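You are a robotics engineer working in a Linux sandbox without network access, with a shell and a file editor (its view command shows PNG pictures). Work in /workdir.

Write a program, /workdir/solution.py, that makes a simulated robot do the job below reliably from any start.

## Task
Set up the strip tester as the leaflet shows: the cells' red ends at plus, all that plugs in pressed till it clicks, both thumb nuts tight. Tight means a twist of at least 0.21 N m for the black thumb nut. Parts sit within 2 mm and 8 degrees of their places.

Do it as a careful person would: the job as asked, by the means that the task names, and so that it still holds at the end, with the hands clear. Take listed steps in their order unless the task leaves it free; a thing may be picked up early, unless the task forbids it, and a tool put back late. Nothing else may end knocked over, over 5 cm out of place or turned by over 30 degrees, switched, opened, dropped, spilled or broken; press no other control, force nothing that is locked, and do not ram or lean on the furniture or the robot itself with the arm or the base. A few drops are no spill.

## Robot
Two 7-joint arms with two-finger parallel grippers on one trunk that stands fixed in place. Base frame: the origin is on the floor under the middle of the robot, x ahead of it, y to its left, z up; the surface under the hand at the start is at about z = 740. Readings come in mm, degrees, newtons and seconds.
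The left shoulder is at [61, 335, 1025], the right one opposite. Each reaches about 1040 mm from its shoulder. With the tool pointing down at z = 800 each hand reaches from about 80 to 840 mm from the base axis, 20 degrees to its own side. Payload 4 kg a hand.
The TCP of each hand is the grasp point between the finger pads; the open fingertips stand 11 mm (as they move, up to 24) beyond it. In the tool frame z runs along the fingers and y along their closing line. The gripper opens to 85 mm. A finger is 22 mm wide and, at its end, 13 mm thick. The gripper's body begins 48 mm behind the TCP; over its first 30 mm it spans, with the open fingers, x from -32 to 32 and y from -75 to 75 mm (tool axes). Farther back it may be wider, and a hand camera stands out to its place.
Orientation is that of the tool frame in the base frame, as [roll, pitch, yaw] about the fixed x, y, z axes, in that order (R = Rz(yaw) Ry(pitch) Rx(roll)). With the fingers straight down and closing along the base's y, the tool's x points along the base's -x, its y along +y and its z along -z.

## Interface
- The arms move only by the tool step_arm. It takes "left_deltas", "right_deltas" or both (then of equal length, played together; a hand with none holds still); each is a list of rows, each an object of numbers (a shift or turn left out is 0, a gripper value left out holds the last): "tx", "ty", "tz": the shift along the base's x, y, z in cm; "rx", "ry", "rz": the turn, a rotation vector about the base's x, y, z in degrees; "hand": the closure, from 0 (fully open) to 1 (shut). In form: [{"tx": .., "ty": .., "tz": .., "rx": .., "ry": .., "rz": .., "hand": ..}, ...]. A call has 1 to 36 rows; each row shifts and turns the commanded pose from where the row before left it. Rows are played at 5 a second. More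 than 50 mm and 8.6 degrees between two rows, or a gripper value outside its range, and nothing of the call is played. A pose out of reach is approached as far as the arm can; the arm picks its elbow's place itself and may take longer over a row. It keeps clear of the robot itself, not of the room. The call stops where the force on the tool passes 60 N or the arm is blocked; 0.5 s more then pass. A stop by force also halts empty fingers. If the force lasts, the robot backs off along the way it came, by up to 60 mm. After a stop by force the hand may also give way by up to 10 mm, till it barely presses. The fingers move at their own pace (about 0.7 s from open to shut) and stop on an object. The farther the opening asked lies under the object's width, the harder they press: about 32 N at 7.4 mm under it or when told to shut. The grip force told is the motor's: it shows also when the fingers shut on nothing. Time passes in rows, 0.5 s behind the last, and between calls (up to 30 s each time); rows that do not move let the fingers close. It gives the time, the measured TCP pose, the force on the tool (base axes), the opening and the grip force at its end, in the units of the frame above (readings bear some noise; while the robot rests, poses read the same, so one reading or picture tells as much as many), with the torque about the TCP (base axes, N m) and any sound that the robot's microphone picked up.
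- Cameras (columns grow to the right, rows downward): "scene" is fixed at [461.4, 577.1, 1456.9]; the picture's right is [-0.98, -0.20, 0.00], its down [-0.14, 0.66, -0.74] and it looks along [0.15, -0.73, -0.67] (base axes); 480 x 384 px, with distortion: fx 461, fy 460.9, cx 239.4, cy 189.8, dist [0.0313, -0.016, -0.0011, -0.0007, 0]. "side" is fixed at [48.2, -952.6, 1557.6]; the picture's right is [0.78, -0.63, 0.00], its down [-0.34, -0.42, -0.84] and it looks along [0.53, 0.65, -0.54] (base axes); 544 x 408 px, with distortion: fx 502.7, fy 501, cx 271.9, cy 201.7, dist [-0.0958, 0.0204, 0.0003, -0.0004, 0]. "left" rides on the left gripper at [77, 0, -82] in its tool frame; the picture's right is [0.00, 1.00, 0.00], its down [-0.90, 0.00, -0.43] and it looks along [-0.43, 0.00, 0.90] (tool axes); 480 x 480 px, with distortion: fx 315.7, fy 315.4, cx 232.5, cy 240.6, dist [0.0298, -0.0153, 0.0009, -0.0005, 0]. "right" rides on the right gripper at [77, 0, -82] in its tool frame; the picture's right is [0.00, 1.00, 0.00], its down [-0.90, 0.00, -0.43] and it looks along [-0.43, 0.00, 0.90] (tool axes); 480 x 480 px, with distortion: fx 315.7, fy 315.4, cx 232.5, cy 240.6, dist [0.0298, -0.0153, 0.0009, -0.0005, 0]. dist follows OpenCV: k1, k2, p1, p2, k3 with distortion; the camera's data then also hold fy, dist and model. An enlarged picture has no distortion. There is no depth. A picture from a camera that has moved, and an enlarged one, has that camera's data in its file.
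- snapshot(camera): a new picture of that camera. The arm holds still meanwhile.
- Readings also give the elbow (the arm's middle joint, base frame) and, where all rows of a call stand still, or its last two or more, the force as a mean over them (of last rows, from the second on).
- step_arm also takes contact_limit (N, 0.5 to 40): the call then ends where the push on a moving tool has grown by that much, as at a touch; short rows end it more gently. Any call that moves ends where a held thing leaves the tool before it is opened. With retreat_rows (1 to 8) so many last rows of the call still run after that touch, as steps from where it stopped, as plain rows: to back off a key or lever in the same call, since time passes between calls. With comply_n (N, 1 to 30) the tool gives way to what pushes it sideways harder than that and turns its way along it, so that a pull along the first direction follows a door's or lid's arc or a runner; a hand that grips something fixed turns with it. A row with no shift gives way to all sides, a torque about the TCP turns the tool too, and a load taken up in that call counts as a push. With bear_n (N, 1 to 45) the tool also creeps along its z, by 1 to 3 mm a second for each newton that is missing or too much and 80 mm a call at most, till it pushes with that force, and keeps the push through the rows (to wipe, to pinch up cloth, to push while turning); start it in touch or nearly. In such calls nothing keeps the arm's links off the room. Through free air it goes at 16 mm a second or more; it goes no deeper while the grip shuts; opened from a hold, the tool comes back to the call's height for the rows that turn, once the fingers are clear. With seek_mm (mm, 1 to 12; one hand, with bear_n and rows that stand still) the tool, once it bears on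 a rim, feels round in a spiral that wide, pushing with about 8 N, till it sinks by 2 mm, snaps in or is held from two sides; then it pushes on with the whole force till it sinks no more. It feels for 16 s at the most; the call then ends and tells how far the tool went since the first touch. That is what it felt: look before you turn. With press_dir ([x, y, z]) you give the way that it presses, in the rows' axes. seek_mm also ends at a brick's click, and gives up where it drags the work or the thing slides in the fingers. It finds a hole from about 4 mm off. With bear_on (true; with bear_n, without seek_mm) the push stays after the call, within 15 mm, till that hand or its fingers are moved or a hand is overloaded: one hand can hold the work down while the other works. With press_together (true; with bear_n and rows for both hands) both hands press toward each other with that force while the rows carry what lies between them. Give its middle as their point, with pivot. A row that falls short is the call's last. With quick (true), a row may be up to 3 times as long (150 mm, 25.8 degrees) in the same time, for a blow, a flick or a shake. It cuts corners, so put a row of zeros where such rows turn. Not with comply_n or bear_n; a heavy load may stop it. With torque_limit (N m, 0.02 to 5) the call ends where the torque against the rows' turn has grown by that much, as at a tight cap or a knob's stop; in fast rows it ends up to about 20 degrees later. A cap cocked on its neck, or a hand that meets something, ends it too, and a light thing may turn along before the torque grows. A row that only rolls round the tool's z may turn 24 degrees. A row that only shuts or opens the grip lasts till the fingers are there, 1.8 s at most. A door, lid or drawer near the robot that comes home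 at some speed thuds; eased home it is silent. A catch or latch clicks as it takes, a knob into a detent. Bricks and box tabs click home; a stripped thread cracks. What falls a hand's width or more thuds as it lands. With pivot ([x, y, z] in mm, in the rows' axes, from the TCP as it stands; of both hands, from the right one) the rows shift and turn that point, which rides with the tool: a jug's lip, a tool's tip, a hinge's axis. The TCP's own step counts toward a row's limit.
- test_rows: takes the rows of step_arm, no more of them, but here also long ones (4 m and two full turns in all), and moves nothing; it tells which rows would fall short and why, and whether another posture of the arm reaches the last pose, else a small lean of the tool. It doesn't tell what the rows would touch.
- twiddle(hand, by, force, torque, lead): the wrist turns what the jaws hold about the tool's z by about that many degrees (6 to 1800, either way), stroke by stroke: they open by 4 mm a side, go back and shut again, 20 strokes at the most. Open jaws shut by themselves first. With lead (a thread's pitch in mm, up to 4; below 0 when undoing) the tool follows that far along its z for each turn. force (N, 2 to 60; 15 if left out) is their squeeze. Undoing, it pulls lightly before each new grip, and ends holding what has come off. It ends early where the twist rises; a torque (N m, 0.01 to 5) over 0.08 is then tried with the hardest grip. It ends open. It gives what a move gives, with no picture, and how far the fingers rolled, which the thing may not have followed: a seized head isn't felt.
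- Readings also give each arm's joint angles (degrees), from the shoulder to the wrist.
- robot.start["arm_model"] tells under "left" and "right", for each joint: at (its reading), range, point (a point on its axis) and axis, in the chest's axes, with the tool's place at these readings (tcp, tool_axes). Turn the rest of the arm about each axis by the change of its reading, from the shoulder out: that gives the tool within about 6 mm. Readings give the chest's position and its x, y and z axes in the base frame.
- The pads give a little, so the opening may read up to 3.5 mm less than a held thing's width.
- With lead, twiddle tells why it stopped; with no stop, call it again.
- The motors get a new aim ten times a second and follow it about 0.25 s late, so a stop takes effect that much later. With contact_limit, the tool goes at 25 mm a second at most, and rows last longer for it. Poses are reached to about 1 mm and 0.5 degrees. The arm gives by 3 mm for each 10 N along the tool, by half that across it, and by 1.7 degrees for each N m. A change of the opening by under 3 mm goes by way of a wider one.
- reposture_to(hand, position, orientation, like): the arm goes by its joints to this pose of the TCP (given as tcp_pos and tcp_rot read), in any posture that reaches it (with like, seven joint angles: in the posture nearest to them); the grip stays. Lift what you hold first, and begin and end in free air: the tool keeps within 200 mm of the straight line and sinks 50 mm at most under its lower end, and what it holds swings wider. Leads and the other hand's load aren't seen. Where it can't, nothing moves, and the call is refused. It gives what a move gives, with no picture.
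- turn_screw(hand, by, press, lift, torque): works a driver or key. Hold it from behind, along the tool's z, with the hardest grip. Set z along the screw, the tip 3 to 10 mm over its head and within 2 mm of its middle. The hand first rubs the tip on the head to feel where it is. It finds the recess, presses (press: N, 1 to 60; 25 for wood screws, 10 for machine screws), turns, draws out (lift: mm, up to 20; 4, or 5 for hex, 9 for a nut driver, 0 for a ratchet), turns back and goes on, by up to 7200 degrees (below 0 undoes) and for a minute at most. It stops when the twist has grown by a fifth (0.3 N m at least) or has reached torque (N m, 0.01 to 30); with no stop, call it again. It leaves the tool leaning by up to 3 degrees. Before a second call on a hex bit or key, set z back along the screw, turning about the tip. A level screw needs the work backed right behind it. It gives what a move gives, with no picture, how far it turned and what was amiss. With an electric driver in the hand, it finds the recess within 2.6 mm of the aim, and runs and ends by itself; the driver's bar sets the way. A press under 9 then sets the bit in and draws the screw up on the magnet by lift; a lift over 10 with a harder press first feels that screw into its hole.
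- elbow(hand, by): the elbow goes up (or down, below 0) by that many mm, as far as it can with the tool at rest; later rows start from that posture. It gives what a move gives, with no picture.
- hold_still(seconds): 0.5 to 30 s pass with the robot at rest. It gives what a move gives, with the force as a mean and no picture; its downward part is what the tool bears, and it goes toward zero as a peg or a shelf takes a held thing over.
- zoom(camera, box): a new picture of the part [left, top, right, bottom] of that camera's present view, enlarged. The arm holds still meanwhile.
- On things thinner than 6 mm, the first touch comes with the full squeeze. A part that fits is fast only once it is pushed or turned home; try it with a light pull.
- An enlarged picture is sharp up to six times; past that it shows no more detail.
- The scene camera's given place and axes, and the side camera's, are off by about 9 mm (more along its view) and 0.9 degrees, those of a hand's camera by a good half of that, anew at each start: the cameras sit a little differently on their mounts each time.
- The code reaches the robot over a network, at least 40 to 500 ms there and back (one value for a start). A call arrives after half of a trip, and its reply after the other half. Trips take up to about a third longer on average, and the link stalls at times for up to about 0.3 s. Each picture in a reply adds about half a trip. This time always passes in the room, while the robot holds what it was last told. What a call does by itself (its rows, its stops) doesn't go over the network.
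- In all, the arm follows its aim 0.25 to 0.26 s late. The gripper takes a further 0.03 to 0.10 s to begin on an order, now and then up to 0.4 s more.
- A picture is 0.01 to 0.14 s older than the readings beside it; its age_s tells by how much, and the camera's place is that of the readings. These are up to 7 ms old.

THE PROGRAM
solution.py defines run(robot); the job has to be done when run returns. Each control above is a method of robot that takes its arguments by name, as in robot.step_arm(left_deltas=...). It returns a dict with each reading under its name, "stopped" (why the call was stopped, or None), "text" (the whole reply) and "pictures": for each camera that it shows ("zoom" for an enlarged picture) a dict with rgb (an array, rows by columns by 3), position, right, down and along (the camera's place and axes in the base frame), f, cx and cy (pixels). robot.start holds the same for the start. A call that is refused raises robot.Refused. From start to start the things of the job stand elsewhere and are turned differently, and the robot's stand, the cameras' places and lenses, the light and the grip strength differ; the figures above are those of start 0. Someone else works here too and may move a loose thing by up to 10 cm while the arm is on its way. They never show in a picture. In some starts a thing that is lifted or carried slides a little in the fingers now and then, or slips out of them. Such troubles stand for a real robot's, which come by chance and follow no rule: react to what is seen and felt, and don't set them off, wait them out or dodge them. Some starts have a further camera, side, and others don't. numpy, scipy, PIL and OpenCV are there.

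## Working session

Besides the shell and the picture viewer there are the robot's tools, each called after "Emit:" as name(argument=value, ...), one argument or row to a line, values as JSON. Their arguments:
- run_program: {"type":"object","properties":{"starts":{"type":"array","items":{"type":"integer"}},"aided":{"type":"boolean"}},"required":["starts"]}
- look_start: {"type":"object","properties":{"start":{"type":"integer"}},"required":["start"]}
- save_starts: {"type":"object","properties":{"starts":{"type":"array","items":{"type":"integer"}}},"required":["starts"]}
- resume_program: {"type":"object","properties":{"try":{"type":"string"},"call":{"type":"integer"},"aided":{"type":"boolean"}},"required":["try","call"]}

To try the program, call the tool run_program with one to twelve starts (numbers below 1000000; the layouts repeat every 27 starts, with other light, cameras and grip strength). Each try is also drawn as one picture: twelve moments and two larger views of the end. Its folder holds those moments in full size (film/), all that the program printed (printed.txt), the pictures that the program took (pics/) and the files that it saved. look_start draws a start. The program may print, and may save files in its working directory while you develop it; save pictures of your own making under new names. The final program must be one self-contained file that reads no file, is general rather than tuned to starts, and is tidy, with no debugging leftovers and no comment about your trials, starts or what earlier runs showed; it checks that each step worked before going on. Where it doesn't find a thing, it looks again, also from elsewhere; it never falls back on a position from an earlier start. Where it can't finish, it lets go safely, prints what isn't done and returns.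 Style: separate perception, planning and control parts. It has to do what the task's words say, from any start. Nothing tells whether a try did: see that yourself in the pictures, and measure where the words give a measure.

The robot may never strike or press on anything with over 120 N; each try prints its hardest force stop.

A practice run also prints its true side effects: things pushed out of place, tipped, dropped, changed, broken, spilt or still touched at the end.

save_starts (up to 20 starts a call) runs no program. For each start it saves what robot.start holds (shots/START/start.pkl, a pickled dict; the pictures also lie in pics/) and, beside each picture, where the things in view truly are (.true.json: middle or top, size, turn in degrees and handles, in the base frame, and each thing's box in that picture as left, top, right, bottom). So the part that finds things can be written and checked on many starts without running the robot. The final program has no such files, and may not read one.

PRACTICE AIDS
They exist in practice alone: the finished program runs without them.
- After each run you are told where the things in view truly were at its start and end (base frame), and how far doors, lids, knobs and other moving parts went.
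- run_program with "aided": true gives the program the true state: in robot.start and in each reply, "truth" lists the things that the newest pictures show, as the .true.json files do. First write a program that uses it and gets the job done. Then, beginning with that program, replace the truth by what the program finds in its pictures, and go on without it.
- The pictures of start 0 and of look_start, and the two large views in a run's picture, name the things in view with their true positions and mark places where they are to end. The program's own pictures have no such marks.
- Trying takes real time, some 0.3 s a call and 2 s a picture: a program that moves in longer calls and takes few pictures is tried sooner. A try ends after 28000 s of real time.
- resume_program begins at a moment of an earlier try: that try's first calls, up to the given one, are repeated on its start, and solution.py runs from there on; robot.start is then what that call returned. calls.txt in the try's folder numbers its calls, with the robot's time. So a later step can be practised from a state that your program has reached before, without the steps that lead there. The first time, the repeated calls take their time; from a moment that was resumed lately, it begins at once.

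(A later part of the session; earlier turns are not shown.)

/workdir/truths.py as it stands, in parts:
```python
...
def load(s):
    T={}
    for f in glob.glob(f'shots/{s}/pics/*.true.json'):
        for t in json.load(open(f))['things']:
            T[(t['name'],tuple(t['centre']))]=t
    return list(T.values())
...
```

```bash
cd /workdir && cat src/x_debug.py; cat sf.py | head -60; cat rl.py; cat ev.sh sh.sh mk.sh; ls runs | tail -30
```

```text
import resource,pickle,time,traceback,sys
np.set_printoptions(suppress=True,precision=1,linewidth=250,floatmode='fixed')
class D:
    f=None;cap=2100;over=False;t=0.;hunts=[];plans=[];views=[];fits=[];depth=0;job=None;truth=None
def P(*a):
    if D.f: print(f'{D.t:6.1f}'+' '*D.depth,*a,file=D.f,flush=True)
def ps(p): y,l=yaw_and_lean(p.R);return f'{p.p} y{y:.0f} l{l.round().astype(int)}'
def dv(a,b,R=np.eye(3)): return f'{(a.p-b.p)@R}{turn_vector(a.R@b.R.T)@R}'
def desc(x):
    if isinstance(x,Arm):return x.name[0].upper()
    if isinstance(x,Part):return f'<{x.kind.name} {x.centre} t{x.pose.tilt:.0f} h{x.pose.heading:.0f} s{x.score:.2f}>'
    if isinstance(x,Kind):return x.name
    if isinstance(x,Move):return f'<move {x.cost:.1f} {desc(x.arm)} {desc(x.part)} pick {ps(x.pick)} w{x.width:.0f} to {x.goal and x.goal.p} {"fit" if x.fitting else "STAGE"}>'
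    if isinstance(x,Pose):return f'{x.p}'
    if isinstance(x,(tuple,)):return ' '.join(map(desc,x))
    if isinstance(x,(list,set,dict)):return f'[{len(x)}]'
    return str(x)
def trace(cls,name):
    f=getattr(cls,name)
    def g(self,*a,**k):
        P(name.upper(),*map(desc,a));D.depth+=1
        try: r=f(self,*a,**k)
        finally: D.depth-=1
        if r is not None or name=='take':P(name,'->',desc(r))
        return r
    setattr(cls,name,g)
for _n in('survey','search','take','insert','set_down','fit','press','tighten','scan','examine','verify','audit','park'): trace(Job,_n)
_call=Rig.call
def call(self,control,**k):
    r=_call(self,control,**k);D.t=r['t'];D.r=r
    if D.t>D.cap and not D.over: D.over=True;raise Trouble('practice time cap')
    if control!='step_arm':P(control.upper(),[a.joints for a in self.arms if a.name==k.get('hand')],r['stopped'])
    return r
Rig.call=call
_follow=Rig.follow
def follow(self,arm,poses,opening=None,**k):
    n=len(self.sounds);last=([arm.aim]+[p for p in poses if isinstance(p,Pose)])[-1];r=_follow(self,arm,poses,opening,**k)
    st=(r or '').replace("the force on the tool changed by as much as was asked; the commanded pose now lies on the row's line, as far along as the tool got",'TOUCH')[:110]
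    P('.',sys._getframe(1).f_code.co_name,desc(arm),len(poses),ps(arm.pose),'e',arm.pose.p-last.p,f'{arm.pose.gap(last)[1]:.1f}','F',arm.force,'T',(100*arm.torque).round().astype(int),f'w{arm.opening:.1f}/{arm.squeeze:.0f} sw{arm.swivel:.0f}',*[','.join(f'{j:.0f}' for j in arm.joints)]*(sys._getframe(1).f_code.co_name in('travel','glide')),*[f'{a}={b}' for a,b in k.items() if a!='press_dir'],'STOP:'*bool(r)+st,*['HEARD:'+s for s in self.sounds[n:]])
    return r
Rig.follow=follow
_picture=Rig.picture
def picture(self,arm,*a):
    v=_picture(self,arm,*a);v.n=len(D.views)
    D.views.append(dict(jpg=cv2.imencode('.jpg',v.rgb,[cv2.IMWRITE_JPEG_QUALITY,96,cv2.IMWRITE_JPEG_SAMPLING_FACTOR,cv2.IMWRITE_JPEG_SAMPLING_FACTOR_444])[1],told=(v.told.p,v.told.R),f=v.focal[0],c=v.centre,arm=arm.name,reading=(arm.pose.p,arm.pose.R),w=arm.opening,t=D.t,by=sys._getframe(1).f_code.co_name));return v
Rig.picture=picture
_refit=refit
def refit(part,views,blockers,spread,reaches,axes=np.eye(3)):
    r=_refit(part,views,blockers,spread,reaches,axes);by=sys._getframe(1).f_code.co_name
    if by!='settle':
        P('~',by,part.kind.name,f'v{views[0].n}',f's{r.score:.2f} c{colour_fit(r,views):.2f}',f'{(r.centre-part.centre)@axes}{turn_vector(r.pose.R@part.pose.R.T)@axes}')
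        D.fits.append(dict(v=[v.n for v in views],kind=part.kind.name,a=(part.pose.p,part.pose.R),b=(r.pose.p,r.pose.R),s=r.score,by=by,step=sys._getframe(2).f_code.co_name))
    return r
_sih=seen_in_hand
def seen_in_hand(held,view):
    r=_sih(held,view);a,b=view.tool@held.pose,view.tool@r.pose;kind=held.kind
    P('~ inhand',kind.name,f'v{view.n} s{r.score:.2f}',f'{r.centre-held.centre}{turn_vector(r.pose.R@held.pose.R.T)}')
    D.fits.append(dict(v=[view.n],kind=kind.name,a=(a.p,a.R),b=(b.p,b.R),s=r.score,by='inhand',step='bring'));return r
def snap(b): return dict(T=(b.tester.pose.p,b.tester.pose.R),clutter=cv2.imencode('.png',b.clutter.astype('u2'))[1],extent=b.extent,**{k:[(p.kind.name,p.pose.p,p.pose.R) for p in getattr(b,k)] for k in('fixtures','loose','fitted')})
_lik=likeliest
def likeliest(kind,views,centre,reach,ground,known,guesses=()):
    t=time.process_time();r=_lik(kind,views,centre,reach,ground,known,guesses);P(f'hunt#{len(D.hunts)} v{views[0].n if views else -1}+{len(views)} r{reach} {time.process_time()-t:.0f}s',*map(desc,r[:3]))
    D.hunts.append(dict(kind=kind.name,v=[v.n for v in views],centre=centre,reach=reach,bench=snap(D.job.bench),guesses=[(g.p,g.R) for g in guesses],found=[(p.pose.p,p.pose.R,p.score) for p in r]));return r
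_best=best_move
def best_move(*a):
    t=time.process_time();r=_best(*a);P(f'plan#{len(D.plans)} {time.process_time()-t:.1f}s');D.plans.append(dict(bench=snap(a[0]),kind=a[2][0].kind.name,goals=[(g.p,g.R) for g in a[3]]));return r
_find=find_parts
def find_parts(views,*a):
    t=time.process_time();r=_find(views,*a);P(f'find v{views[0].n}+{len(views)} {time.process_time()-t:.1f}s',*map(desc,r));return r
_init=Job.__init__
def init(self,robot): _init(self,robot);D.job=self
Job.__init__=init
_do=Job.do
def do(self):
    try:_do(self)
    except Exception as e:
        if not isinstance(e,Trouble):P(traceback.format_exc());print(traceback.format_exc()[-700:])
        raise
Job.do=do
_run=run
def run(robot):
    D.f=open('log.txt','w')
    try: _run(robot)
    except Exception: P(traceback.format_exc());print(traceback.format_exc()[-700:])
    j=D.job;b=j.bench;print('fitted',b and len(b.fitted),'t',D.t,'MB',resource.getrusage(0).ru_maxrss>>10,'cpu',round(time.process_time()))
    pickle.dump(dict(views=D.views,fits=D.fits,hunts=D.hunts,plans=D.plans,arms={a.name:((a.camera.p,a.camera.R),a.camera_offset,a.white) for a in j.arms},bench=b and snap(b)),open('log.pkl','wb'))
exec(open('rl.py').read())
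# sf.py START:v,v,... START:h3 ...
o=[];lab=[];S=int(os.environ.get('S',280))
for a in sys.argv[1:]:
    d,items=a.split(':');r=Run(d)
    for it in items.split(','):
        if it[0]=='h':
            ps=r.hunt_pics(int(it[1:]),size=S);o+=ps;lab+=[f'{d} {it}']*len(ps)
        elif it[0]=='r':
            o.append(cv2.resize((255*(r.view(int(it[1:])).rgb[:,:,::-1]/255.)**.75).astype('u1'),(S,S),interpolation=cv2.INTER_AREA));lab.append(f'{d} {it}')
        else:
            f=[f for f in r.fits if f['v'][0]==int(it)][-1];v=r.view(int(it))
            o.append(cv2.resize(overlay(v,[(BY[f['kind']].shape,Pose(*f['b']))]),(S,S),interpolation=cv2.INTER_AREA));lab.append(f"{d} v{it} {f['by'][:6]} {f['s']:.2f}")
montage(o,'v/a.png',int(os.environ.get('C',5)),1,lab)
exec(open('dev.py').read())
import sys
from truths import load
ST0=pickle.load(open('shots/0/start.pkl','rb'))
BY={k.name:k for k in [*[k for s in LEAFLET for k,_ in s],*HOLDERS]}
class Run:
    def __init__(s,d):
        d=d if os.path.exists(d) else sorted(glob.glob(f'runs/*_start{d}'))[-1];s.d=d
        L=s.L=pickle.load(open(d+'/log.pkl','rb'));s.arms={n:Arm(n,ST0) for n in('left','right')};s.fits=L['fits']
        for n,(c,o,w) in L['arms'].items(): a=s.arms[n];a.camera=Pose(*c);a.camera_offset=o;a.white=w
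        if L['bench']:s.b=s.bench(L['bench'])
    def bench(s,B):
        b=Bench(Pose(*B['T']));b.clutter=cv2.imdecode(B['clutter'],-1).astype('f4');b.extent=B['extent']
        for k in('fixtures','loose','fitted'): setattr(b,k,[Part(BY[n],Pose(p,R)) for n,p,R in B[k]])
        return b
    def hunt(s,n):
        h=s.L['hunts'][n];b=s.bench(h['bench']);V=[s.view(k) for k in h['v']]
        return likeliest(BY[h['kind']],V,h['centre'],h['reach'],b.ground(),b.solid,[Pose(*g) for g in h['guesses']]),V,b
    def hunt_pics(s,n,views=(0,2),size=300):
        h=s.L['hunts'][n];k=BY[h['kind']];V=[s.view(h['v'][i]) for i in views if i<len(h['v'])]
        if not h['found']: return [cv2.resize(v.rgb[:,:,::-1],(size,size),interpolation=cv2.INTER_AREA) for v in V]
        p=Part(k,Pose(*h['found'][0][:2]));return [crop(v,[p.placed],p.centre,k.shape.radius+20,size) for v in V]
    def view(s,n):
        l=s.L['views'][n];R=l['told'][1]
        v=View(dict(rgb=cv2.imdecode(l['jpg'],1),position=l['told'][0],right=R[:,0],down=R[:,1],along=R[:,2],f=l['f'],cx=l['c'][0],cy=l['c'][1]),s.arms[l['arm']])
        v.opening=l['w'];v.reading=Pose(*l['reading']);v.n=n;v.t=l['t'];return v
    def show(s,fits,out='v/a.png',cols=5,scale=.6):
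        o=[];lab=[]
        for f in fits:
            v=s.view(f['v'][0]);o.append(overlay(v,[(BY[f['kind']].shape,Pose(*f['b']))]));lab.append(f"v{v.n} {f['by'][:7]} {f['s']:.2f}")
        montage(o,out,cols,scale,lab)
#!/bin/bash
# ev.sh START t0 t1 [pattern]: events only
d=$(ls -d runs/*_start$1 | tail -1)
awk -v a=${2:-0} -v b=${3:-99999} '$1+0>=a && $1+0<=b' $d/log.txt | grep -E "${4:-DROP|STAGE|SEARCH|hunt|VERIFY|verify|PRESS|False|None|left the tool|Trace|Error|pop|thud}" | sed -E 's/ +/ /g; s/\[ /[/g; s/\.[0-9]( |\])/\1/g; s/probe |spacer |sample |press |thumb |end //g' | cut -c1-${5:-170}
#!/bin/bash
# sh.sh run t0 t1
d=$(ls -d runs/*_start$1 | tail -1); [ -d "runs/$1" ] && d=runs/$1
awk -v a=$2 -v b=$3 '$1+0>=a && $1+0<=b' $d/log.txt | grep -v 'contact_limit=6 *$' | sed -E 's/stopped in row ([0-9]+) \((left|right) hand\):/r\1/; s/contact_limit/cl/; s/ +/ /g; s/\[ /[/g; s/\]\[[-0-9. ]*\] F/] F/' | cut -c1-${4:-190}
#!/bin/bash
cd /workdir; python3 build.py p0_head p1_geometry p2_hand p3_kit p4_vision p5_tester p6_parts p6b_hunt p7_bench p8_plan p8b_route p9_rig p10_job "$@" && python3 -c "import solution" && (python3 -m pyflakes solution.py 2>/dev/null | grep -v redefinition; true)
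024_start203
024_start204
024_start205
024_start206
024_start211
024_start216
025_start217
025_start218
025_start221
025_start222
025_start223
025_start226
025_start229
025_start230
025_start232
025_start233
025_start240
025_start243
026_start270
026_start273
026_start274
026_start278
026_start279
026_start281
026_start282
026_start285
026_start288
026_start289
026_start290
026_start291
```

```bash
cd /workdir && export OMP_NUM_THREADS=1 OPENBLAS_NUM_THREADS=1; ./ev.sh 288 0 3000 'STAGE|FIT |SEARCH|hunt|VERIFY|PRESS|None|left the tool|pop|thud|TAKE' 200 | sed -n 1,90p
```

```text
 10 REPOSTURE_TO [array([-27.4, 7.3, -3.9, 101.8, 0.5, 70.9, 133])] None
 61 TAKE <move 1 L <block [588 457 752] t0 h168 s0.58> pick [588 457 775] y78 l[0 0] w30 to [659 57 775] fit>
 101 FIT L <block [0 0 22] t180 h90 s1.00> [659 57 775]
 106 . travel L 17 [658 58 833] y90 l[0 0] e [-0 0 -2] 0 F [-0 0 -0] T [2 0 -2] w0.0/20 sw9 29,59,13,50,-12,73,72 STOP:stopped in row 17 (left hand): the held thing left the tool; the commanded pose i
 108 SEARCH block [659 58 840]
 108 VERIFY <block [659 57 787] t0 h-0 s1.00>
 119 VERIFY <block [659 78 787] t0 h-0 s1.00>
 143 hunt#0 v27+4 r160 13s <block [614 85 783] t91 h-24 s0.68>
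 167 hunt#1 v31+4 r12 13s <block [614 85 782] t93 h-23 s0.77>
 167 TAKE <move 14 L <block [614 85 782] t93 h-23 s0.77> pick [613 83 808] y67 l[1 3] w30 to [580 -87 749] STAGE>
 210 TAKE <move 0 L <block [689 423 752] t0 h43 s0.62> pick [689 423 775] y133 l[0 0] w30 to [659 57 775] fit>
 225 FIT L <block [0 0 22] t180 h-90 s0.99> [659 57 775]
 240 TAKE <move 1 L <block [480 400 752] t0 h24 s0.68> pick [478 404 774] y114 l[0 0] w30 to [659 78 775] fit>
 253 FIT L <block [2 -0 21] t180 h-90 s0.99> [659 78 775]
 269 TAKE <move 1 L <block [408 270 752] t0 h16 s0.70> pick [407 274 774] y106 l[0 0] w30 to [659 99 775] fit>
 281 FIT L <block [4 -0 21] t180 h-90 s0.99> [659 99 775]
 295 TAKE <move 1 L <block [365 225 752] t0 h167 s0.63> pick [365 229 774] y77 l[0 0] w30 to [659 120 775] fit>
 307 FIT L <block [3 0 22] t180 h90 s0.99> [659 120 775]
 321 TAKE <move 2 L <block [589 346 752] t0 h168 s0.61> pick [588 342 774] y-102 l[0 0] w30 to [659 141 775] fit>
 337 FIT L <block [3 -0 22] t180 h-90 s1.00> [659 141 775]
 354 TAKE <move 11 R <block [580 -100 749] t90 h0 s1.00> pick [580 -116 766] y-90 l[0 50] w30 to [400 175 740] STAGE>
 383 hunt#2 v54+4 r12 11s <block [580 -100 749] t90 h0 s0.90>
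 383 take -> None
 383 TAKE <move 11 R <block [580 -100 749] t90 h0 s0.90> pick [580 -117 766] y-90 l[0 50] w30 to [400 175 740] STAGE>
 427 TAKE <move 2 L <block [399 174 752] t0 h90 s1.00> pick [395 174 774] y-180 l[0 0] w30 to [659 162 775] fit>
 448 FIT L <block [4 -0 22] t180 h-90 s0.99> [659 162 775]
 462 TAKE <move 0 L <stop [645 361 756] t0 h-21 s0.80> pick [645 361 770] y159 l[0 0] w48 to [659 40 774] fit>
 477 FIT L <stop [-0 0 14] t180 h0 s0.99> [659 40 774]
 482 SET_DOWN L <stop [-0 0 14] t180 h-0 s1.00> None
 503 hunt#3 v65+4 r35 11s <stop [584 -134 756] t0 h-90 s0.99>
 503 TAKE <move 0 L <stop [584 -134 756] t0 h-90 s0.99> pick [584 -132 769] y90 l[0 -10] w48 to [659 40 774] fit>
 526 FIT L <stop [-0 0 13] t170 h0 s1.00> [659 40 774]
 540 TAKE <move 0 L <stop [688 280 756] t0 h-135 s0.71> pick [691 283 773] y-135 l[0 0] w48 to [659 179 774] fit>
 555 FIT L <stop [-4 -0 17] t180 h-180 s1.00> [659 179 774]
 572 TAKE <move 26 L <strip [514 14 744] t11 h-88 s0.77> pick [516 -53 764] y-88 l[0 0] w34 to None STAGE>
 610 SET_DOWN L <strip [67 -0 19] t169 h180 s0.83> None
 614 . travel L 17 [555 159 840] y-88 l[0 0] e [-21 -137 43] 0 F [1 5 0] T [-46 17 0] w0.0/18 sw20 37,43,31,88,-25,56,-92 STOP:stopped in row 11 (left hand): the held thing left the tool; the commande
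 616 SEARCH strip [553 153 845]
 629 hunt#4 v76+4 r160 38s <strip [697 103 797] t143 h-90 s0.42> <strip [696 157 798] t143 h-90 s0.39> <strip [697 76 798] t144 h-88 s0.36>
 672 hunt#5 v80+4 r12 20s <strip [689 90 798] t117 h-91 s0.43>
 703 hunt#6 v84+4 r12 20s <strip [695 127 787] t107 h90 s0.55> <strip [695 128 787] t107 h90 s0.55> <strip [687 132 793] t110 h89 s0.43>
 739 hunt#7 v88+4 r160 34s <strip [344 75 747] t92 h-89 s0.36> <strip [345 65 750] t92 h-89 s0.36>
 781 hunt#8 v92+4 r12 14s <strip [340 69 751] t118 h-90 s0.38> <strip [340 71 751] t118 h-90 s0.38> <strip [340 83 750] t122 h-90 s0.37>
 807 hunt#9 v96+4 r12 14s
 833 hunt#10 v100+4 r160 38s <strip [734 181 752] t98 h90 s0.37>
 874 hunt#11 v104+4 r12 17s <strip [736 165 753] t109 h90 s0.42> <strip [736 166 753] t109 h90 s0.41> <strip [737 201 752] t110 h90 s0.39>
 904 hunt#12 v108+4 r160 35s <strip [481 27 766] t130 h-90 s0.31>
 944 hunt#13 v112+4 r12 15s <strip [482 34 763] t113 h-90 s0.43> <strip [482 34 763] t113 h-90 s0.43> <strip [482 34 763] t113 h-90 s0.43>
 971 hunt#14 v116+4 r160 37s <strip [733 -71 753] t96 h90 s0.38> <strip [735 99 753] t131 h-90 s0.35> <strip [735 119 753] t131 h-90 s0.35>
1013 hunt#15 v120+4 r12 15s <strip [736 -50 752] t104 h90 s0.46> <strip [736 -70 752] t104 h90 s0.46> <strip [736 -74 752] t104 h90 s0.45>
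1040 hunt#16 v124+4 r12 17s <strip [737 104 751] t110 h90 s0.41>
1069 hunt#17 v128+4 r160 33s <strip [348 496 755] t86 h-90 s0.41> <strip [348 511 755] t86 h-90 s0.41> <strip [348 448 754] t86 h-90 s0.40>
1111 hunt#18 v132+4 r12 13s <strip [340 478 751] t118 h-90 s0.38> <strip [340 472 751] t118 h-90 s0.38> <strip [340 499 751] t118 h-90 s0.35>
1139 hunt#19 v136+4 r12 13s <strip [340 494 751] t119 h-90 s0.41> <strip [340 521 751] t119 h-90 s0.39>
1167 hunt#20 v140+4 r160 34s
1209 hunt#21 v144+4 r160 33s <strip [415 -282 754] t119 h-90 s0.37> <strip [417 -306 773] t115 h-89 s0.31>
1248 hunt#22 v148+4 r12 13s <strip [413 -306 760] t115 h89 s0.53> <strip [411 -278 755] t119 h-90 s0.42>
1272 hunt#23 v152+4 r12 13s <strip [415 -285 767] t123 h-91 s0.40>
1296 hunt#24 v156+4 r160 33s <strip [732 -69 753] t87 h90 s0.39> <strip [732 -87 753] t87 h90 s0.38> <strip [732 -101 753] t87 h90 s0.37>
1337 hunt#25 v160+4 r12 15s <strip [736 -83 753] t108 h90 s0.45>
1363 hunt#26 v164+4 r12 16s <strip [733 -98 752] t95 h90 s0.41> <strip [734 -87 752] t96 h90 s0.34> <strip [734 -85 752] t98 h90 s0.32>
1363 VERIFY <stop [659 40 790] t0 h-90 s1.00>
1390 VERIFY <stop [659 178 790] t0 h90 s1.00>
1403 SEARCH strip [625 109 785]
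1403 VERIFY <strip [659 109 802] t0 h-90 s1.00>
1427 hunt#27 v180+4 r160 38s <strip [501 45 758] t90 h-90 s0.42> <strip [733 209 752] t91 h90 s0.35> <strip [732 120 750] t131 h-90 s0.35>
1470 hunt#28 v184+4 r12 15s <strip [495 44 755] t120 h-90 s0.34> <strip [496 42 765] t102 h90 s0.33> <strip [496 42 765] t102 h90 s0.33>
1496 hunt#29 v188+4 r12 16s <strip [736 193 753] t106 h90 s0.41> <strip [736 224 752] t106 h90 s0.41>
1523 hunt#30 v192+4 r160 37s <strip [695 126 787] t107 h90 s0.36>
1564 hunt#31 v196+4 r12 20s <strip [687 100 801] t108 h93 s0.37> <strip [687 103 805] t105 h90 s0.36>
1597 hunt#32 v200+4 r160 38s <strip [733 -66 753] t96 h90 s0.38> <strip [735 110 753] t131 h-90 s0.38> <strip [735 77 753] t131 h-90 s0.37>
1640 hunt#33 v204+4 r12 16s <strip [735 -44 752] t104 h90 s0.48> <strip [735 -65 752] t104 h90 s0.47> <strip [735 -65 752] t104 h90 s0.47>
1669 hunt#34 v208+4 r12 19s <strip [736 114 751] t110 h90 s0.41> <strip [736 99 753] t109 h90 s0.40> <strip [736 80 754] t109 h89 s0.39>
1701 hunt#35 v212+4 r160 38s
1746 hunt#36 v216+4 r160 36s <strip [344 66 748] t92 h-89 s0.36>
1790 hunt#37 v220+4 r12 14s <strip [339 43 750] t126 h-90 s0.43>
1817 hunt#38 v224+4 r160 34s <strip [535 -186 752] t105 h-0 s0.34>
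1859 hunt#39 v228+4 r12 15s <strip [554 -185 752] t104 h-0 s0.36>
1886 hunt#40 v232+4 r160 35s <strip [738 512 763] t124 h-87 s0.33> <strip [732 508 761] t122 h-90 s0.32>
1928 hunt#41 v236+4 r12 14s
1953 hunt#42 v240+4 r12 13s
1979 hunt#43 v244+4 r160 35s
2023 hunt#44 v248+4 r160 35s <strip [347 468 753] t87 h-90 s0.36> <strip [348 515 754] t87 h-90 s0.35> <strip [347 448 753] t87 h-90 s0.34>
2066 hunt#45 v252+4 r12 14s <strip [342 486 751] t111 h-90 s0.39> <strip [342 481 749] t111 h-90 s0.36> <strip [342 465 749] t111 h-90 s0.35>
2095 hunt#46 v256+4 r12 14s
```

View /workdir/runs/026_start288/film.png

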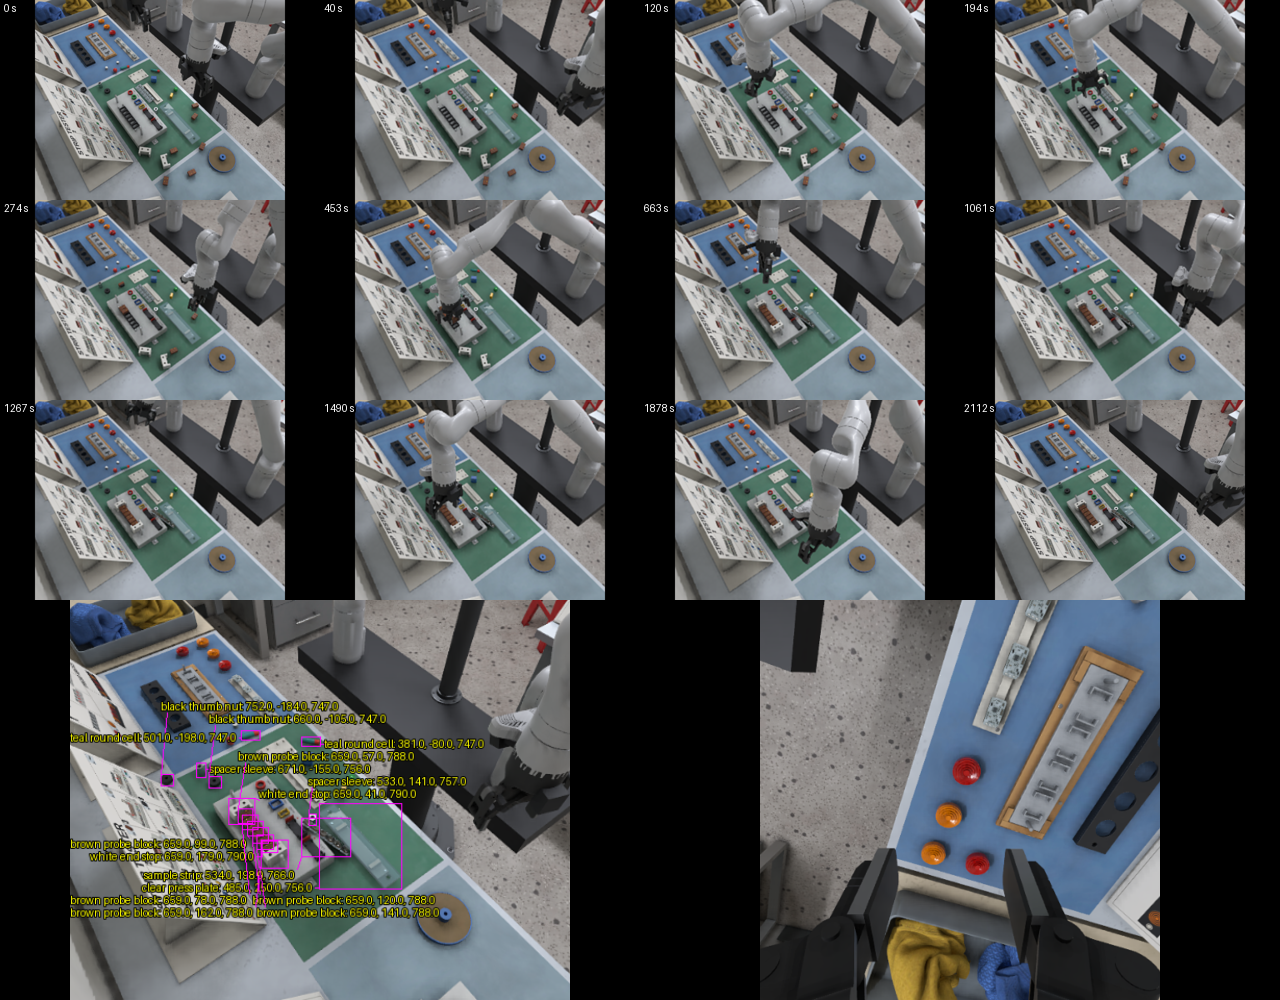

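```bash
cd /workdir && export OMP_NUM_THREADS=1 OPENBLAS_NUM_THREADS=1; ./sh.sh 288 572 616 230; S=400 C=3 python3 sf.py 288:r74,r75,r76,r77,r78,r79; python3 - <<'E'
import json
for s in (18,):
    t=json.load(open(f'shots/{s}/pics/000_scene.true.json')) if False else None
E
ls shots/18 shots/18/pics
```

```text
 572.6 . travel L 9 [657.7 175.6 892.9] y90 l[0 0] e [-0.5 1.1 -0.2] 0.2 F [0.2 0.4 0.4] T [0 1 -2] w66.5/0 sw12 9,50,-12,59,10,72,70 
 572.6 ~ sight end stop v74 s0.98 c1.00 [-0.1 -0.4 -0.0][0.0 0.0 -0.1]
 572.6 plan#13 23.3s
 572.6 TAKE <move 26.0 L <sample strip [514.2 14.7 744.8] t11 h-88 s0.77> pick [516.6 -53.8 764.3] y-88 l[0 0] w34 to None STAGE>
 602.5 . travel L 24 [517.1 -53.5 847.6] y-88 l[0 0] e [0.5 0.3 -1.7] 0.1 F [0.1 0.9 0.0] T [1 0 2] w43.6/0 sw23 55,51,31,69,-26,66,-115 
 602.5 ~ sight sample strip v75 s0.83 c1.00 [-0.2 0.4 -0.0][0.0 0.0 0.0]
 604.8 . travel L 4 [517.4 -53.1 789.5] y-88 l[0 0] e [0.9 0.2 0.2] 0.1 F [-0.1 0.7 0.5] T [0 -1 -2] w43.6/0 sw23 55,56,30,72,-29,60,-113 
 606.7 . slide L 6 [516.2 -52.5 764.0] y-88 l[0 0] e [-0.3 0.8 -0.3] 0.2 F [0.0 0.0 1.2] T [-2 1 -2] w43.6/0 sw24 cl=5 
 607.8 . take L 1 [516.3 -52.6 764.4] y-88 l[0 0] e [-0.1 0.4 0.2] 0.1 F [-0.7 -0.3 0.0] T [0 -1 -4] w33.3/25 sw23 
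 609.1 . slide L 3 [516.4 -52.8 770.3] y-88 l[0 0] e [0.1 0.0 0.0] 0.1 F [0.5 -0.8 -0.3] T [1 0 -3] w33.3/25 sw23 cl=12 
 610.4 . slide L 3 [516.5 -52.7 792.0] y-88 l[0 0] e [0.1 0.1 -0.3] 0.0 F [-0.1 -0.1 1.1] T [0 1 0] w33.3/24 sw23 
 610.4 take -> <sample strip [67.7 -0.3 19.7] t169 h180 s0.83>
 610.4 SET_DOWN L <sample strip [67.7 -0.3 19.7] t169 h180 s0.83> None
 614.0 . travel L 17 [555.7 159.7 840.2] y-88 l[0 0] e [-21.6 -137.6 43.8] 0.6 F [1.0 5.2 0.0] T [-46 17 0] w0.0/18 sw20 37,43,31,88,-25,56,-92 STOP:r11 the held thing left the tool; the commanded pose is now the measured one
 615.2 . still_holds L 2 [553.3 152.8 840.3] y-88 l[0 0] e [-2.2 -6.1 0.1] 0.6 F [0.0 -0.4 0.1] T [0 -2 -2] w0.0/18 sw20 
shots/18:
pics
start.pkl

shots/18/pics:
000_left.json
000_left.png
000_left.true.json
000_right.json
000_right.png
000_right.true.json
000_scene.json
000_scene.png
000_scene.true.json
000_side.json
000_side.png
000_side.true.json
```

View /workdir/v/a.png

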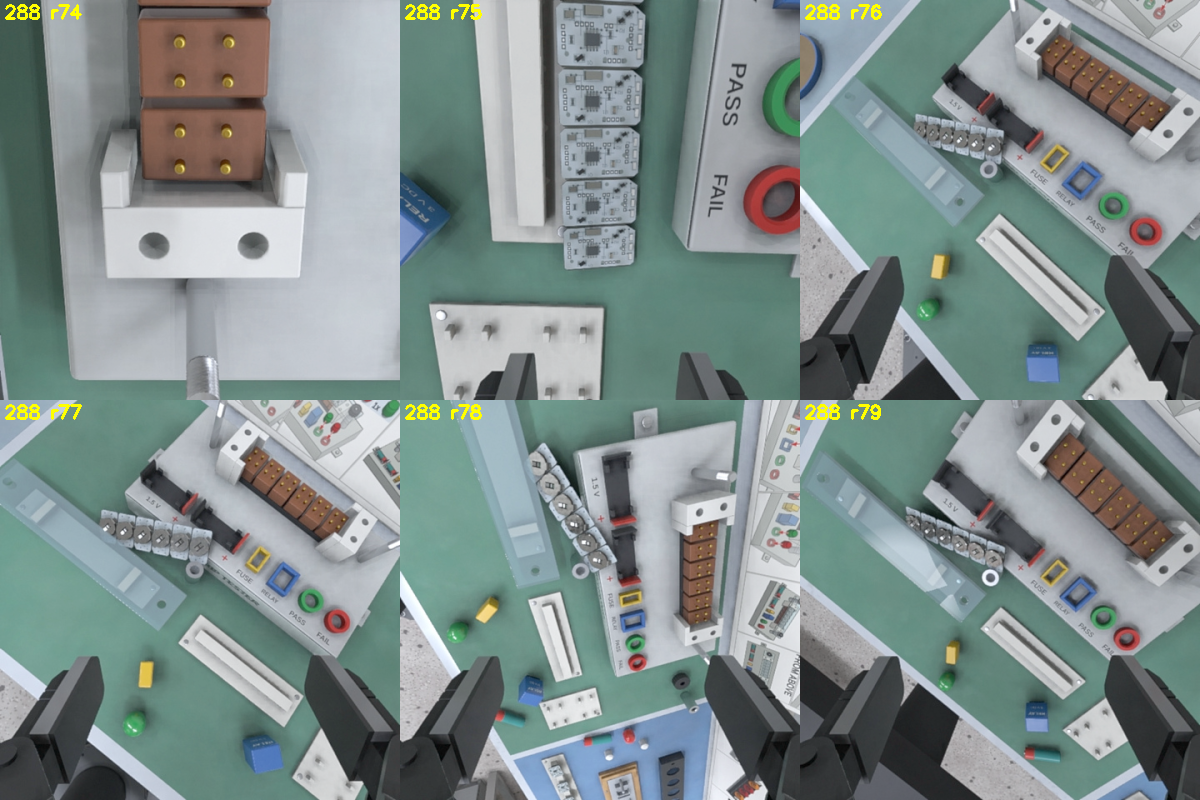

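```bash
cd /workdir && export OMP_NUM_THREADS=1 OPENBLAS_NUM_THREADS=1; cat st_give.py; grep -n "pop" runs/02[456]*/log.txt | cut -c1-200; python3 - <<'E'
import json,glob
for s in range(27):
    t=json.load(open(f'shots/{s}/pics/000_scene.true.json'))
    t=t if isinstance(t,list) else t.get('things',t)
    for x in t:
        if 'strip' in x['name'] and 'sample' in x['name'] or 'plate' in x['name']: print(s,x['name'][:7],[round(v) for v in x.get('middle',x.get('top'))],end=' | ')
    print()
E
```

```text
import glob,re,sys
import numpy as np
np.set_printoptions(suppress=True,precision=1,linewidth=200)
pat=re.compile(r'^\s*([\d.]+)\s+\. (\w+) (\w) (\d+) \[(.*?)\] y(-?\d+) l\[(.*?)\] e \[(.*?)\] ([\d.]+) F \[(.*?)\] T \[(.*?)\] w([\d.]+)/(\d+) sw\d+(.*)')
rows=[]
for d in sorted(glob.glob('runs/02[3-9]_start*')):
    try:L=open(d+'/log.txt').read().splitlines()
    except: continue
    M=[m for m in map(pat.match,L) if m]
    for m,n in zip(M,M[1:]):
        f=lambda s:np.array(s.split(),float)
        F=f(m[10]);e=f(m[8])
        if np.linalg.norm(F)>4 and 'STOP' not in m[14] and m[2] in sys.argv[1].split(','):
            rows.append((np.linalg.norm(F),d[5:8],d[14:],m[1],m[2],f(m[7]),'e',e,'F',F,m[14].strip()[:22],'->',n[2],f(n[8]),f(n[10]),'STOP' in n[14]))
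rows.sort(key=lambda r:r[0])
print(len(rows))
for r in rows[::max(1,len(rows)//45)]: print(*r[1:])
runs/024_start211/log.txt:225: 385.2   . seek L 3 [708.8  31.5 802.8] y90 l[  0 -10] e [ -2.0  -2.2 -10.1] 0.3 F [-0.9  0.3  0.7] T [ 3  3 -2] w47.9/42 sw4 bear_n=10 seek_mm=4 STOP:stopped in row 3 (l
runs/024_start216/log.txt:70: 163.5  . slide R 7 [800.2 -70.7 830.4] y-88 l[ 5 44] e [ -4.4   5.7 -11.2] 0.6 F [ 0.5 -0.4 -0.2] T [ 1 -2  1] w30.0/42 sw44  HEARD:pop
runs/024_start216/log.txt:107: 245.8   . seek R 3 [810.6 -96.3 816.1] y-87 l[ 3 43] e [ 5.7 -0.5  5.5] 2.0 F [-3.7 12.8 16.9] T [56 19 -3] w30.2/41 sw82 bear_n=10 seek_mm=4  HEARD:pop HEARD:pop
runs/024_start216/log.txt:580:1466.5  . slide R 6 [ 795.5 -127.8  825.6] y-88 l[ 4 28] e [ -9.5   6.3 -11.9] 1.5 F [-0.6 -2.7  0.5] T [-3 -3 -4] w30.0/42 sw19  HEARD:pop
runs/024_start216/log.txt:599:1513.8  . slide R 3 [ 805.4 -103.4  843.2] y-135 l[14 14] e [-1.1 -0.3 -3.5] 0.5 F [-0.1 -0.6  0.8] T [0 3 1] w0.0/34 sw2  HEARD:pop
runs/025_start226/log.txt:282: 548.2   . seek R 3 [758.3  16.3 805.5] y-90 l[ 0 42] e [-3.0  2.3 -9.7] 0.4 F [ 0.2 -0.4  1.1] T [-1  0 -1] w48.1/41 sw28 bear_n=10 seek_mm=4 STOP:stopped in row 3 (righ
runs/026_start270/log.txt:119: 300.2  . slide R 2 [804.6 -83.2 827.3] y-150 l[17 10] e [-1.5 -1.1 -7.4] 0.5 F [-1.0  0.8 -0.2] T [-1  1  0] w0.1/29 sw2  HEARD:pop
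runs/026_start270/log.txt:255: 588.9  . slide R 2 [ 805.0 -146.4  828.3] y-135 l[14 14] e [-1.7 -0.5 -6.4] 0.4 F [-0.1  0.6  1.0] T [-4  0 -1] w0.0/30 sw3  HEARD:pop
runs/026_start290/log.txt:313: 569.7  . release R 8 [710.5 104.4 857.2] y-105 l[ 5 20] e [ 1.5 -7.7 -6.7] 1.2 F [0.2 0.6 0.0] T [1 1 1] w27.0/0 sw21  HEARD:pop
runs/026_start290/log.txt:344: 651.2  . slide L 2 [709.0  70.8 829.9] y90 l[  0 -30] e [-0.2  2.0 -4.7] 0.3 F [-1.5  0.1 -0.5] T [0 2 2] w0.2/25 sw25  HEARD:pop
runs/026_start290/log.txt:473: 896.4  . slide L 2 [708.5  72.0 829.1] y90 l[ -1 -30] e [-0.7  3.2 -5.5] 0.6 F [ 0.1  0.2 -0.6] T [ 0 -1  0] w0.2/26 sw48  HEARD:pop
runs/026_start290/log.txt:487: 922.1  . slide R 2 [708.8 -48.4 833.8] y-90 l[ 0 19] e [-0.3 -1.7 -0.9] 0.7 F [-0.3 -0.6 -0.1] T [ 1  2 -2] w0.0/25 sw19  HEARD:popTraceback (most recent call last):
  File "<stdin>", line 6, in <module>
TypeError: 'NoneType' object is not iterable
```

```bash
cd /workdir && ./sh.sh 290 535 572 250; echo; ./sh.sh 290 640 653 250; echo; ./sh.sh 290 885 924 250; echo; ./sh.sh 270 290 302 250; python3 st_give.py slide,lower,seek | cut -c1-220 | tail -32
```

```text
 535.5 . take R 1 [757.3 -242.6 776.0] y-134 l[14 14] e [-0.4 -0.5 0.3] 0.1 F [0.1 0.9 0.4] T [-3 1 2] w17.5/32 sw13 
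 536.7 . slide R 3 [758.1 -242.8 781.8] y-134 l[14 14] e [0.6 -0.5 -0.0] 0.0 F [0.3 0.1 -1.0] T [0 0 -1] w17.5/32 sw12 cl=12 
 537.9 . slide R 3 [757.6 -242.3 804.4] y-134 l[14 14] e [-0.1 0.2 0.6] 0.0 F [0.7 -0.1 -1.0] T [-1 1 0] w17.5/31 sw14 
 537.9 take -> <spacer sleeve [-6.6 -0.1 18.3] t160 h0 s0.92>
 537.9 FIT R <spacer sleeve [-6.6 -0.1 18.3] t160 h0 s0.92> [709.2 114.0 790.5]
 541.7 . travel R 13 [710.2 115.1 883.9] y-105 l[6 20] e [1.2 1.3 -1.1] 0.3 F [-0.5 0.0 0.0] T [-3 -3 0] w17.5/32 sw22 26,70,-16,20,1,75,45 
 541.7 ~ inhand spacer sleeve v66 s0.95 [0.4 0.2 0.2][0.1 -0.1 0.0]
 541.7 INSERT R <spacer sleeve [-6.3 0.2 18.6] t160 h0 s0.95> [708.6 113.5 810.1] [709.2 114.0 790.5]
 543.5 . slide R 4 [708.9 113.5 871.7] y-105 l[6 20] e [0.3 0.0 0.6] 0.2 F [-0.3 0.2 0.4] T [0 1 -1] w17.5/32 sw20 cl=4 
 546.7 . lower R 27 [708.3 113.1 843.7] y-105 l[6 20] e [-0.3 -0.4 36.6] 0.2 F [1.8 1.2 0.2] T [3 -6 2] w17.5/32 sw19 cl=4 STOP:r13 TOUCH
 566.8 . seek R 3 [708.7 112.2 809.6] y-105 l[5 21] e [0.4 -0.9 -34.1] 1.1 F [1.6 12.9 6.1] T [16 -8 -3] w17.2/31 sw19 bear_n=10 seek_mm=4 
 566.8 insert -> True
 569.7 . release R 8 [710.5 104.4 857.2] y-105 l[5 20] e [1.5 -7.7 -6.7] 1.2 F [0.2 0.6 0.0] T [1 1 1] w27.0/0 sw21 HEARD:pop
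 571.5 . travel R 4 [702.9 92.8 890.8] y-105 l[6 19] e [0.0 -0.6 -0.5] 0.2 F [0.3 -0.2 0.4] T [1 -3 -2] w27.0/0 sw20 24,65,-17,31,1,71,46 
 571.5 ~ sight spacer sleeve v67 s0.98 c1.00 [0.1 -0.8 0.0][-0.0 0.0 0.0]
 571.5 plan#13 7.7s
 571.5 TAKE <move 9.0 R <sample strip [708.9 9.5 802.7] t0 h-90 s1.00> pick [708.9 -4.0 822.9] y-90 l[0 10] w34 to [535.4 -64.5 752.6] STAGE>

 646.7 . travel L 24 [708.3 68.5 841.5] y90 l[0 -30] e [-0.9 -0.3 -0.1] 0.3 F [0.0 -0.1 -0.2] T [-4 -4 -2] w0.2/25 sw25 -0,64,-27,51,-6,62,82 
 650.1 . slide L 14 [709.0 66.6 822.3] y90 l[0 -30] e [-0.2 -2.2 7.7] 0.4 F [-3.2 -0.5 10.0] T [-9 2 -2] w0.2/22 sw27 cl=11 HEARD:snap
 651.2 . slide L 2 [709.0 70.8 829.9] y90 l[0 -30] e [-0.2 2.0 -4.7] 0.3 F [-1.5 0.1 -0.5] T [0 2 2] w0.2/25 sw25 HEARD:pop
 651.2 VERIFY <probe block [709.2 62.5 787.5] t0 h-0 s1.00>

 886.1 . travel L 8 [665.2 41.8 991.6] y180 l[12 0] e [-1.6 0.3 0.1] 0.4 F [0.8 0.6 -0.2] T [0 -1 2] w85.5/0 sw14 22,47,-16,48,18,76,-34 
 886.1 ~ verify probe block v107 s0.98 c1.00 [-0.3 -0.6 0.8][0.1 -0.2 -0.2]
 886.1 verify -> True
 886.1 PRESS <probe block [709.2 62.5 787.5] t0 h-0 s1.00>
 891.7 . travel L 18 [710.0 69.3 841.1] y90 l[0 -30] e [0.8 0.5 -0.5] 0.1 F [-0.3 0.7 -0.7] T [0 -1 -1] w0.2/26 sw47 -7,69,-50,50,19,63,69 
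 895.1 . slide L 14 [710.0 66.9 822.5] y90 l[0 -30] e [0.8 -1.9 7.9] 0.5 F [-1.1 -2.3 11.0] T [-6 9 -3] w0.2/22 sw48 cl=11 HEARD:snap
 896.4 . slide L 2 [708.5 72.0 829.1] y90 l[-1 -30] e [-0.7 3.2 -5.5] 0.6 F [0.1 0.2 -0.6] T [0 -1 0] w0.2/26 sw48 HEARD:pop
 896.4 VERIFY <probe block [709.2 62.5 787.5] t0 h-0 s1.00>
 899.3 . travel L 8 [672.2 37.6 992.2] y100 l[11 6] e [0.3 -2.2 1.0] 0.2 F [0.3 0.2 0.3] T [4 -3 -4] w85.2/0 sw27 22,54,-28,36,34,89,42 
 901.5 . travel L 4 [637.5 103.8 978.0] y100 l[21 -12] e [1.6 -0.1 -0.1] 0.3 F [0.7 -0.4 0.1] T [1 1 2] w85.2/0 sw33 -10,39,-51,84,39,49,32 
 904.5 . travel L 9 [650.5 166.7 957.0] y140 l[18 -31] e [1.9 -1.3 0.4] 0.3 F [-0.7 0.2 -0.1] T [1 3 1] w85.2/0 sw41 -31,47,-58,87,17,39,21 
 906.6 . travel L 4 [687.2 98.5 990.9] y140 l[6 -10] e [-1.1 -0.8 -0.5] 0.2 F [0.0 0.5 0.5] T [2 0 2] w85.2/0 sw25 6,50,-29,46,15,79,14 
 906.6 ~ verify probe block v111 s0.91 c0.95 [-0.6 -0.4 1.9][-0.8 -0.6 -0.6]
 906.6 verify -> True
 906.6 PRESS <probe block [709.1 -42.5 787.5] t0 h-0 s1.00>
 906.6 PARK L
 911.1 . park L 13 [378.1 469.7 1028.5] y70 l[0 0] e [-1.9 -0.3 -1.5] 0.1 F [1.4 0.2 -0.3] T [0 -2 2] w85.2/0 sw12 
 911.1 park -> True
 917.5 . travel R 25 [708.5 -45.2 841.7] y-90 l[0 20] e [-0.6 1.5 0.0] 0.1 F [0.1 -0.5 -0.2] T [0 2 1] w0.0/26 sw19 9,64,-20,44,-1,68,73 
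 921.0 . slide R 14 [708.9 -43.1 823.8] y-90 l[0 21] e [-0.2 3.6 9.1] 0.6 F [1.0 2.7 0.8] T [1 -3 2] w0.0/22 sw21 cl=11 STOP:r14 TOUCH
 922.1 . slide R 2 [708.8 -48.4 833.8] y-90 l[0 19] e [-0.3 -1.7 -0.9] 0.7 F [-0.3 -0.6 -0.1] T [1 2 -2] w0.0/25 sw19 HEARD:pop

 290.5 . travel R 5 [797.4 -118.6 886.5] y-88 l[6 31] e [-0.6 1.9 -1.3] 0.4 F [0.4 1.0 -1.7] T [1 0 1] w47.8/0 sw21 1,70,-17,24,-14,77,88 
 290.5 ~ sight probe block v35 s0.97 c1.00 [-0.2 -0.2 0.0][-0.0 0.0 -0.2]
 290.5 PRESS <probe block [809.7 -80.0 787.5] t0 h-0 s1.00>
 295.5 . travel R 12 [806.2 -82.9 842.5] y-150 l[17 10] e [0.1 -0.8 0.8] 0.4 F [-0.4 0.1 -0.6] T [0 0 1] w0.1/30 sw2 18,64,5,41,-11,56,18 
 299.1 . slide R 14 [807.1 -82.2 823.7] y-150 l[18 10] e [1.0 -0.1 9.0] 0.5 F [-3.1 -0.5 9.0] T [5 12 -6] w0.1/30 sw3 cl=11 HEARD:snap
 300.2 . slide R 2 [804.6 -83.2 827.3] y-150 l[17 10] e [-1.5 -1.1 -7.4] 0.5 F [-1.0 0.8 -0.2] T [-1 1 0] w0.1/29 sw2 HEARD:pop
 300.2 VERIFY <probe block [809.7 -80.0 787.5] t0 h-0 s1.00>
024 216 308.2 slide [20.  5.] e [0.6 0.  7.4] F [-2.7 -1.3  8.2] contact_limit=11 -> slide [-2.2  1.1 -5.3] [ 0.4 -0.5 -0.5] False
024 211 408.8 slide [  0. -20.] e [-1.3  0.9  6.1] F [-3.9  0.4  8.1] contact_limit=11  HEAR -> slide [ 0.6  0.1 -3.4] [-0.5 -0.6 -0.4] False
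025 243 515.6 seek [ 6. 42.] e [-0.6 -1.  -0.6] F [1.7 3.7 8.3] bear_n=10 seek_mm=4 -> slide [0.7 0.3 8.9] [-2.3  2.9 17.1] False
024 216 1161.3 seek [ 6. 42.] e [-0.9 -0.5 -0.5] F [6.  4.7 5.6] bear_n=10 seek_mm=4 -> slide [1.  0.6 8.8] [ 2.1  4.7 15.2] False
024 205 782.7 slide [ -1. -30.] e [-1.6  1.1 -3.1] F [-9.   2.6 -1.9] contact_limit=12 -> slide [5.6 0.9 1.5] [-0.8 -0.2  0.3] False
024 216 1436.2 seek [ 6. 29.] e [ 0.1  1.4 -0.5] F [ 1.4 -3.8  8.8] bear_n=10 seek_mm=4 -> slide [ 0.3 -1.2 10.4] [-2.6 -4.9 16.5] False
025 243 624.4 seek [ 7. 30.] e [-0.5 -1.3 -0.6] F [-2.3  1.3  9.4] bear_n=10 seek_mm=4 -> slide [-0.5 -0.4 10.2] [-2.8  0.5 16.3] False
024 216 872.2 seek [ 6. 31.] e [ 0.  -1.4 -2.2] F [-3.1  2.6  9.2] bear_n=10 seek_mm=4 -> slide [-0.5 -0.1 10.2] [-3.9  0.7 17.2] False
025 218 641.6 seek [ 9. -2.] e [ 1.2 -1.1 -7.9] F [7.2 3.9 6.2] bear_n=10 seek_mm=4 -> release [-2.  -3.6 -5.7] [-0.3 -0.4 -0.8] False
026 290 650.1 slide [  0. -30.] e [-0.2 -2.2  7.7] F [-3.2 -0.5 10. ] contact_limit=11  HEAR -> slide [-0.2  2.  -4.7] [-1.5  0.1 -0.5] False
024 216 1705.2 seek [ 8. 30.] e [-1.6 -0.1 -0.8] F [ 3.  -2.3  9.9] bear_n=10 seek_mm=4 -> slide [ 0.4 -0.7 10.6] [-0.9 -3.2 18.5] False
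024 216 1583.0 seek [ 6. 29.] e [-0.2  1.2 -0.1] F [-0.6 -6.3  8.7] bear_n=10 seek_mm=4 -> slide [ 0.  -1.9 10.8] [-3.1 -7.3 16.7] False
024 211 752.0 seek [0. 0.] e [-0.2 -0.9 -8. ] F [0.  7.6 7.9] bear_n=10 seek_mm=4 -> release [-1.5 -7.2 -5.1] [ 0.6  0.2 -0.5] False
024 197 374.3 seek [  1. -10.] e [-1.9 -1.8 -9.5] F [6.8 4.2 8.3] bear_n=10 seek_mm=4 -> release [-5.6 -5.2 -5. ] [ 0.1 -1.   0.3] False
026 270 696.8 seek [ 7. 30.] e [-1.5 -0.1 -7.9] F [10.9  1.4  4.2] bear_n=10 seek_mm=4 -> release [-5.3  0.3 -6.6] [-0.1  0.1  0.2] False
024 216 159.8 seek [ 6. 42.] e [ 0.6  2.2 -1.5] F [-0.8 -7.7  9.5] bear_n=10 seek_mm=4 -> slide [-0.2 -2.4 10.6] [-1.9 -8.7 15.1] False
026 291 544.8 seek [ 5. 20.] e [ -0.7  -1.7 -39.6] F [-5.   4.  11.3] bear_n=10 seek_mm=4 -> release [-1.7 -5.3 -7.2] [-0.4 -0.3 -0.2] False
024 216 1462.9 seek [ 9. 29.] e [-2.1  0.1  0. ] F [10.5 -6.4  6.5] bear_n=10 seek_mm=4 -> slide [ 1.8 -1.4  9.8] [ 3.6 -6.7 16.7] False
026 290 566.8 seek [ 5. 21.] e [  0.4  -0.9 -34.1] F [ 1.6 12.9  6.1] bear_n=10 seek_mm=4 -> release [ 1.5 -7.7 -6.7] [0.2 0.6 0. ] False
026 290 785.5 slide [10.  0.] e [-0.1  0.7 10.1] F [-6.2  1.8 13.2] contact_limit=18 -> slide [-0.6  1.3 -6.7] [-0.2  0.1  0.4] False
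025 243 428.1 slide [ 8. 33.] e [-0.1 -0.2  9.7] F [-0.4  0.8 15.2] contact_limit=16 -> slide [ -3.1  -3.8 -11.7] [ 0.4 -0.8 -0.1] False
026 270 572.0 slide [ 6. 21.] e [0.8 1.  9.5] F [ 3.2  6.3 14.3] contact_limit=16 -> release [ -3.7  -5.9 -14.1] [ 0.  -0.5 -0.6] False
025 243 596.2 slide [ 7. 29.] e [-0.1 -0.5 10. ] F [-3.9  0.5 15.8] contact_limit=16 -> slide [ -2.1  -4.5 -12.3] [ 0.1  0.4 -0.9] False
025 243 626.5 slide [ 8. 30.] e [-0.5 -0.4 10.2] F [-2.8  0.5 16.3] contact_limit=16 -> slide [ -1.6  -4.1 -11.8] [ 0.5  0.  -0.3] False
025 243 1074.9 slide [ 6. 30.] e [1.3 0.7 9.5] F [ 4.1  6.1 15. ] contact_limit=16 -> slide [ -5.   -6.4 -15.4] [-0.8 -1.2 -0.5] False
024 216 1887.2 slide [ 8. 32.] e [ 1.5 -0.2 10.1] F [ 4.8 -2.  16. ] contact_limit=16 -> slide [ -7.8   0.4 -13.7] [ 0.3 -0.5 -0.3] False
023 181 798.4 seek [23. -6.] e [-0.5  1.1 -7.8] F [16.1 -3.8  4.8] bear_n=10 seek_mm=4 -> release [-6.6  2.7 -8.4] [ 0.7 -0.8 -0.8] False
025 243 962.7 slide [ 6. 31.] e [ 0.2 -0.2 10.1] F [-4.6  1.7 16.9] contact_limit=16 -> slide [ -1.7  -3.5 -12.1] [-0.6  0.5 -0.3] False
024 216 1339.4 slide [ 6. 33.] e [0.9 1.7 8.3] F [ 1.3 10.8 14.2] contact_limit=16 -> slide [ -2.2 -12.5 -11.7] [-0.4 -0.4  0.4] False
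024 216 1584.8 slide [ 6. 29.] e [ 0.  -1.9 10.8] F [-3.1 -7.3 16.7] contact_limit=16 -> slide [ -4.    4.6 -10.8] [-0.1  0.3 -0.1] False
025 243 1270.0 slide [ 6. 32.] e [ 0.8  0.5 10. ] F [-1.2  5.5 18.2] contact_limit=16 -> slide [ -2.4  -6.3 -13.6] [0.  0.8 0.2] False
024 216 245.8 seek [ 3. 43.] e [ 5.7 -0.5  5.5] F [-3.7 12.8 16.9] bear_n=10 seek_mm=4  H -> slide [ 5.9 -5.3 11.9] [ 1.4  8.9 24.9] False
```

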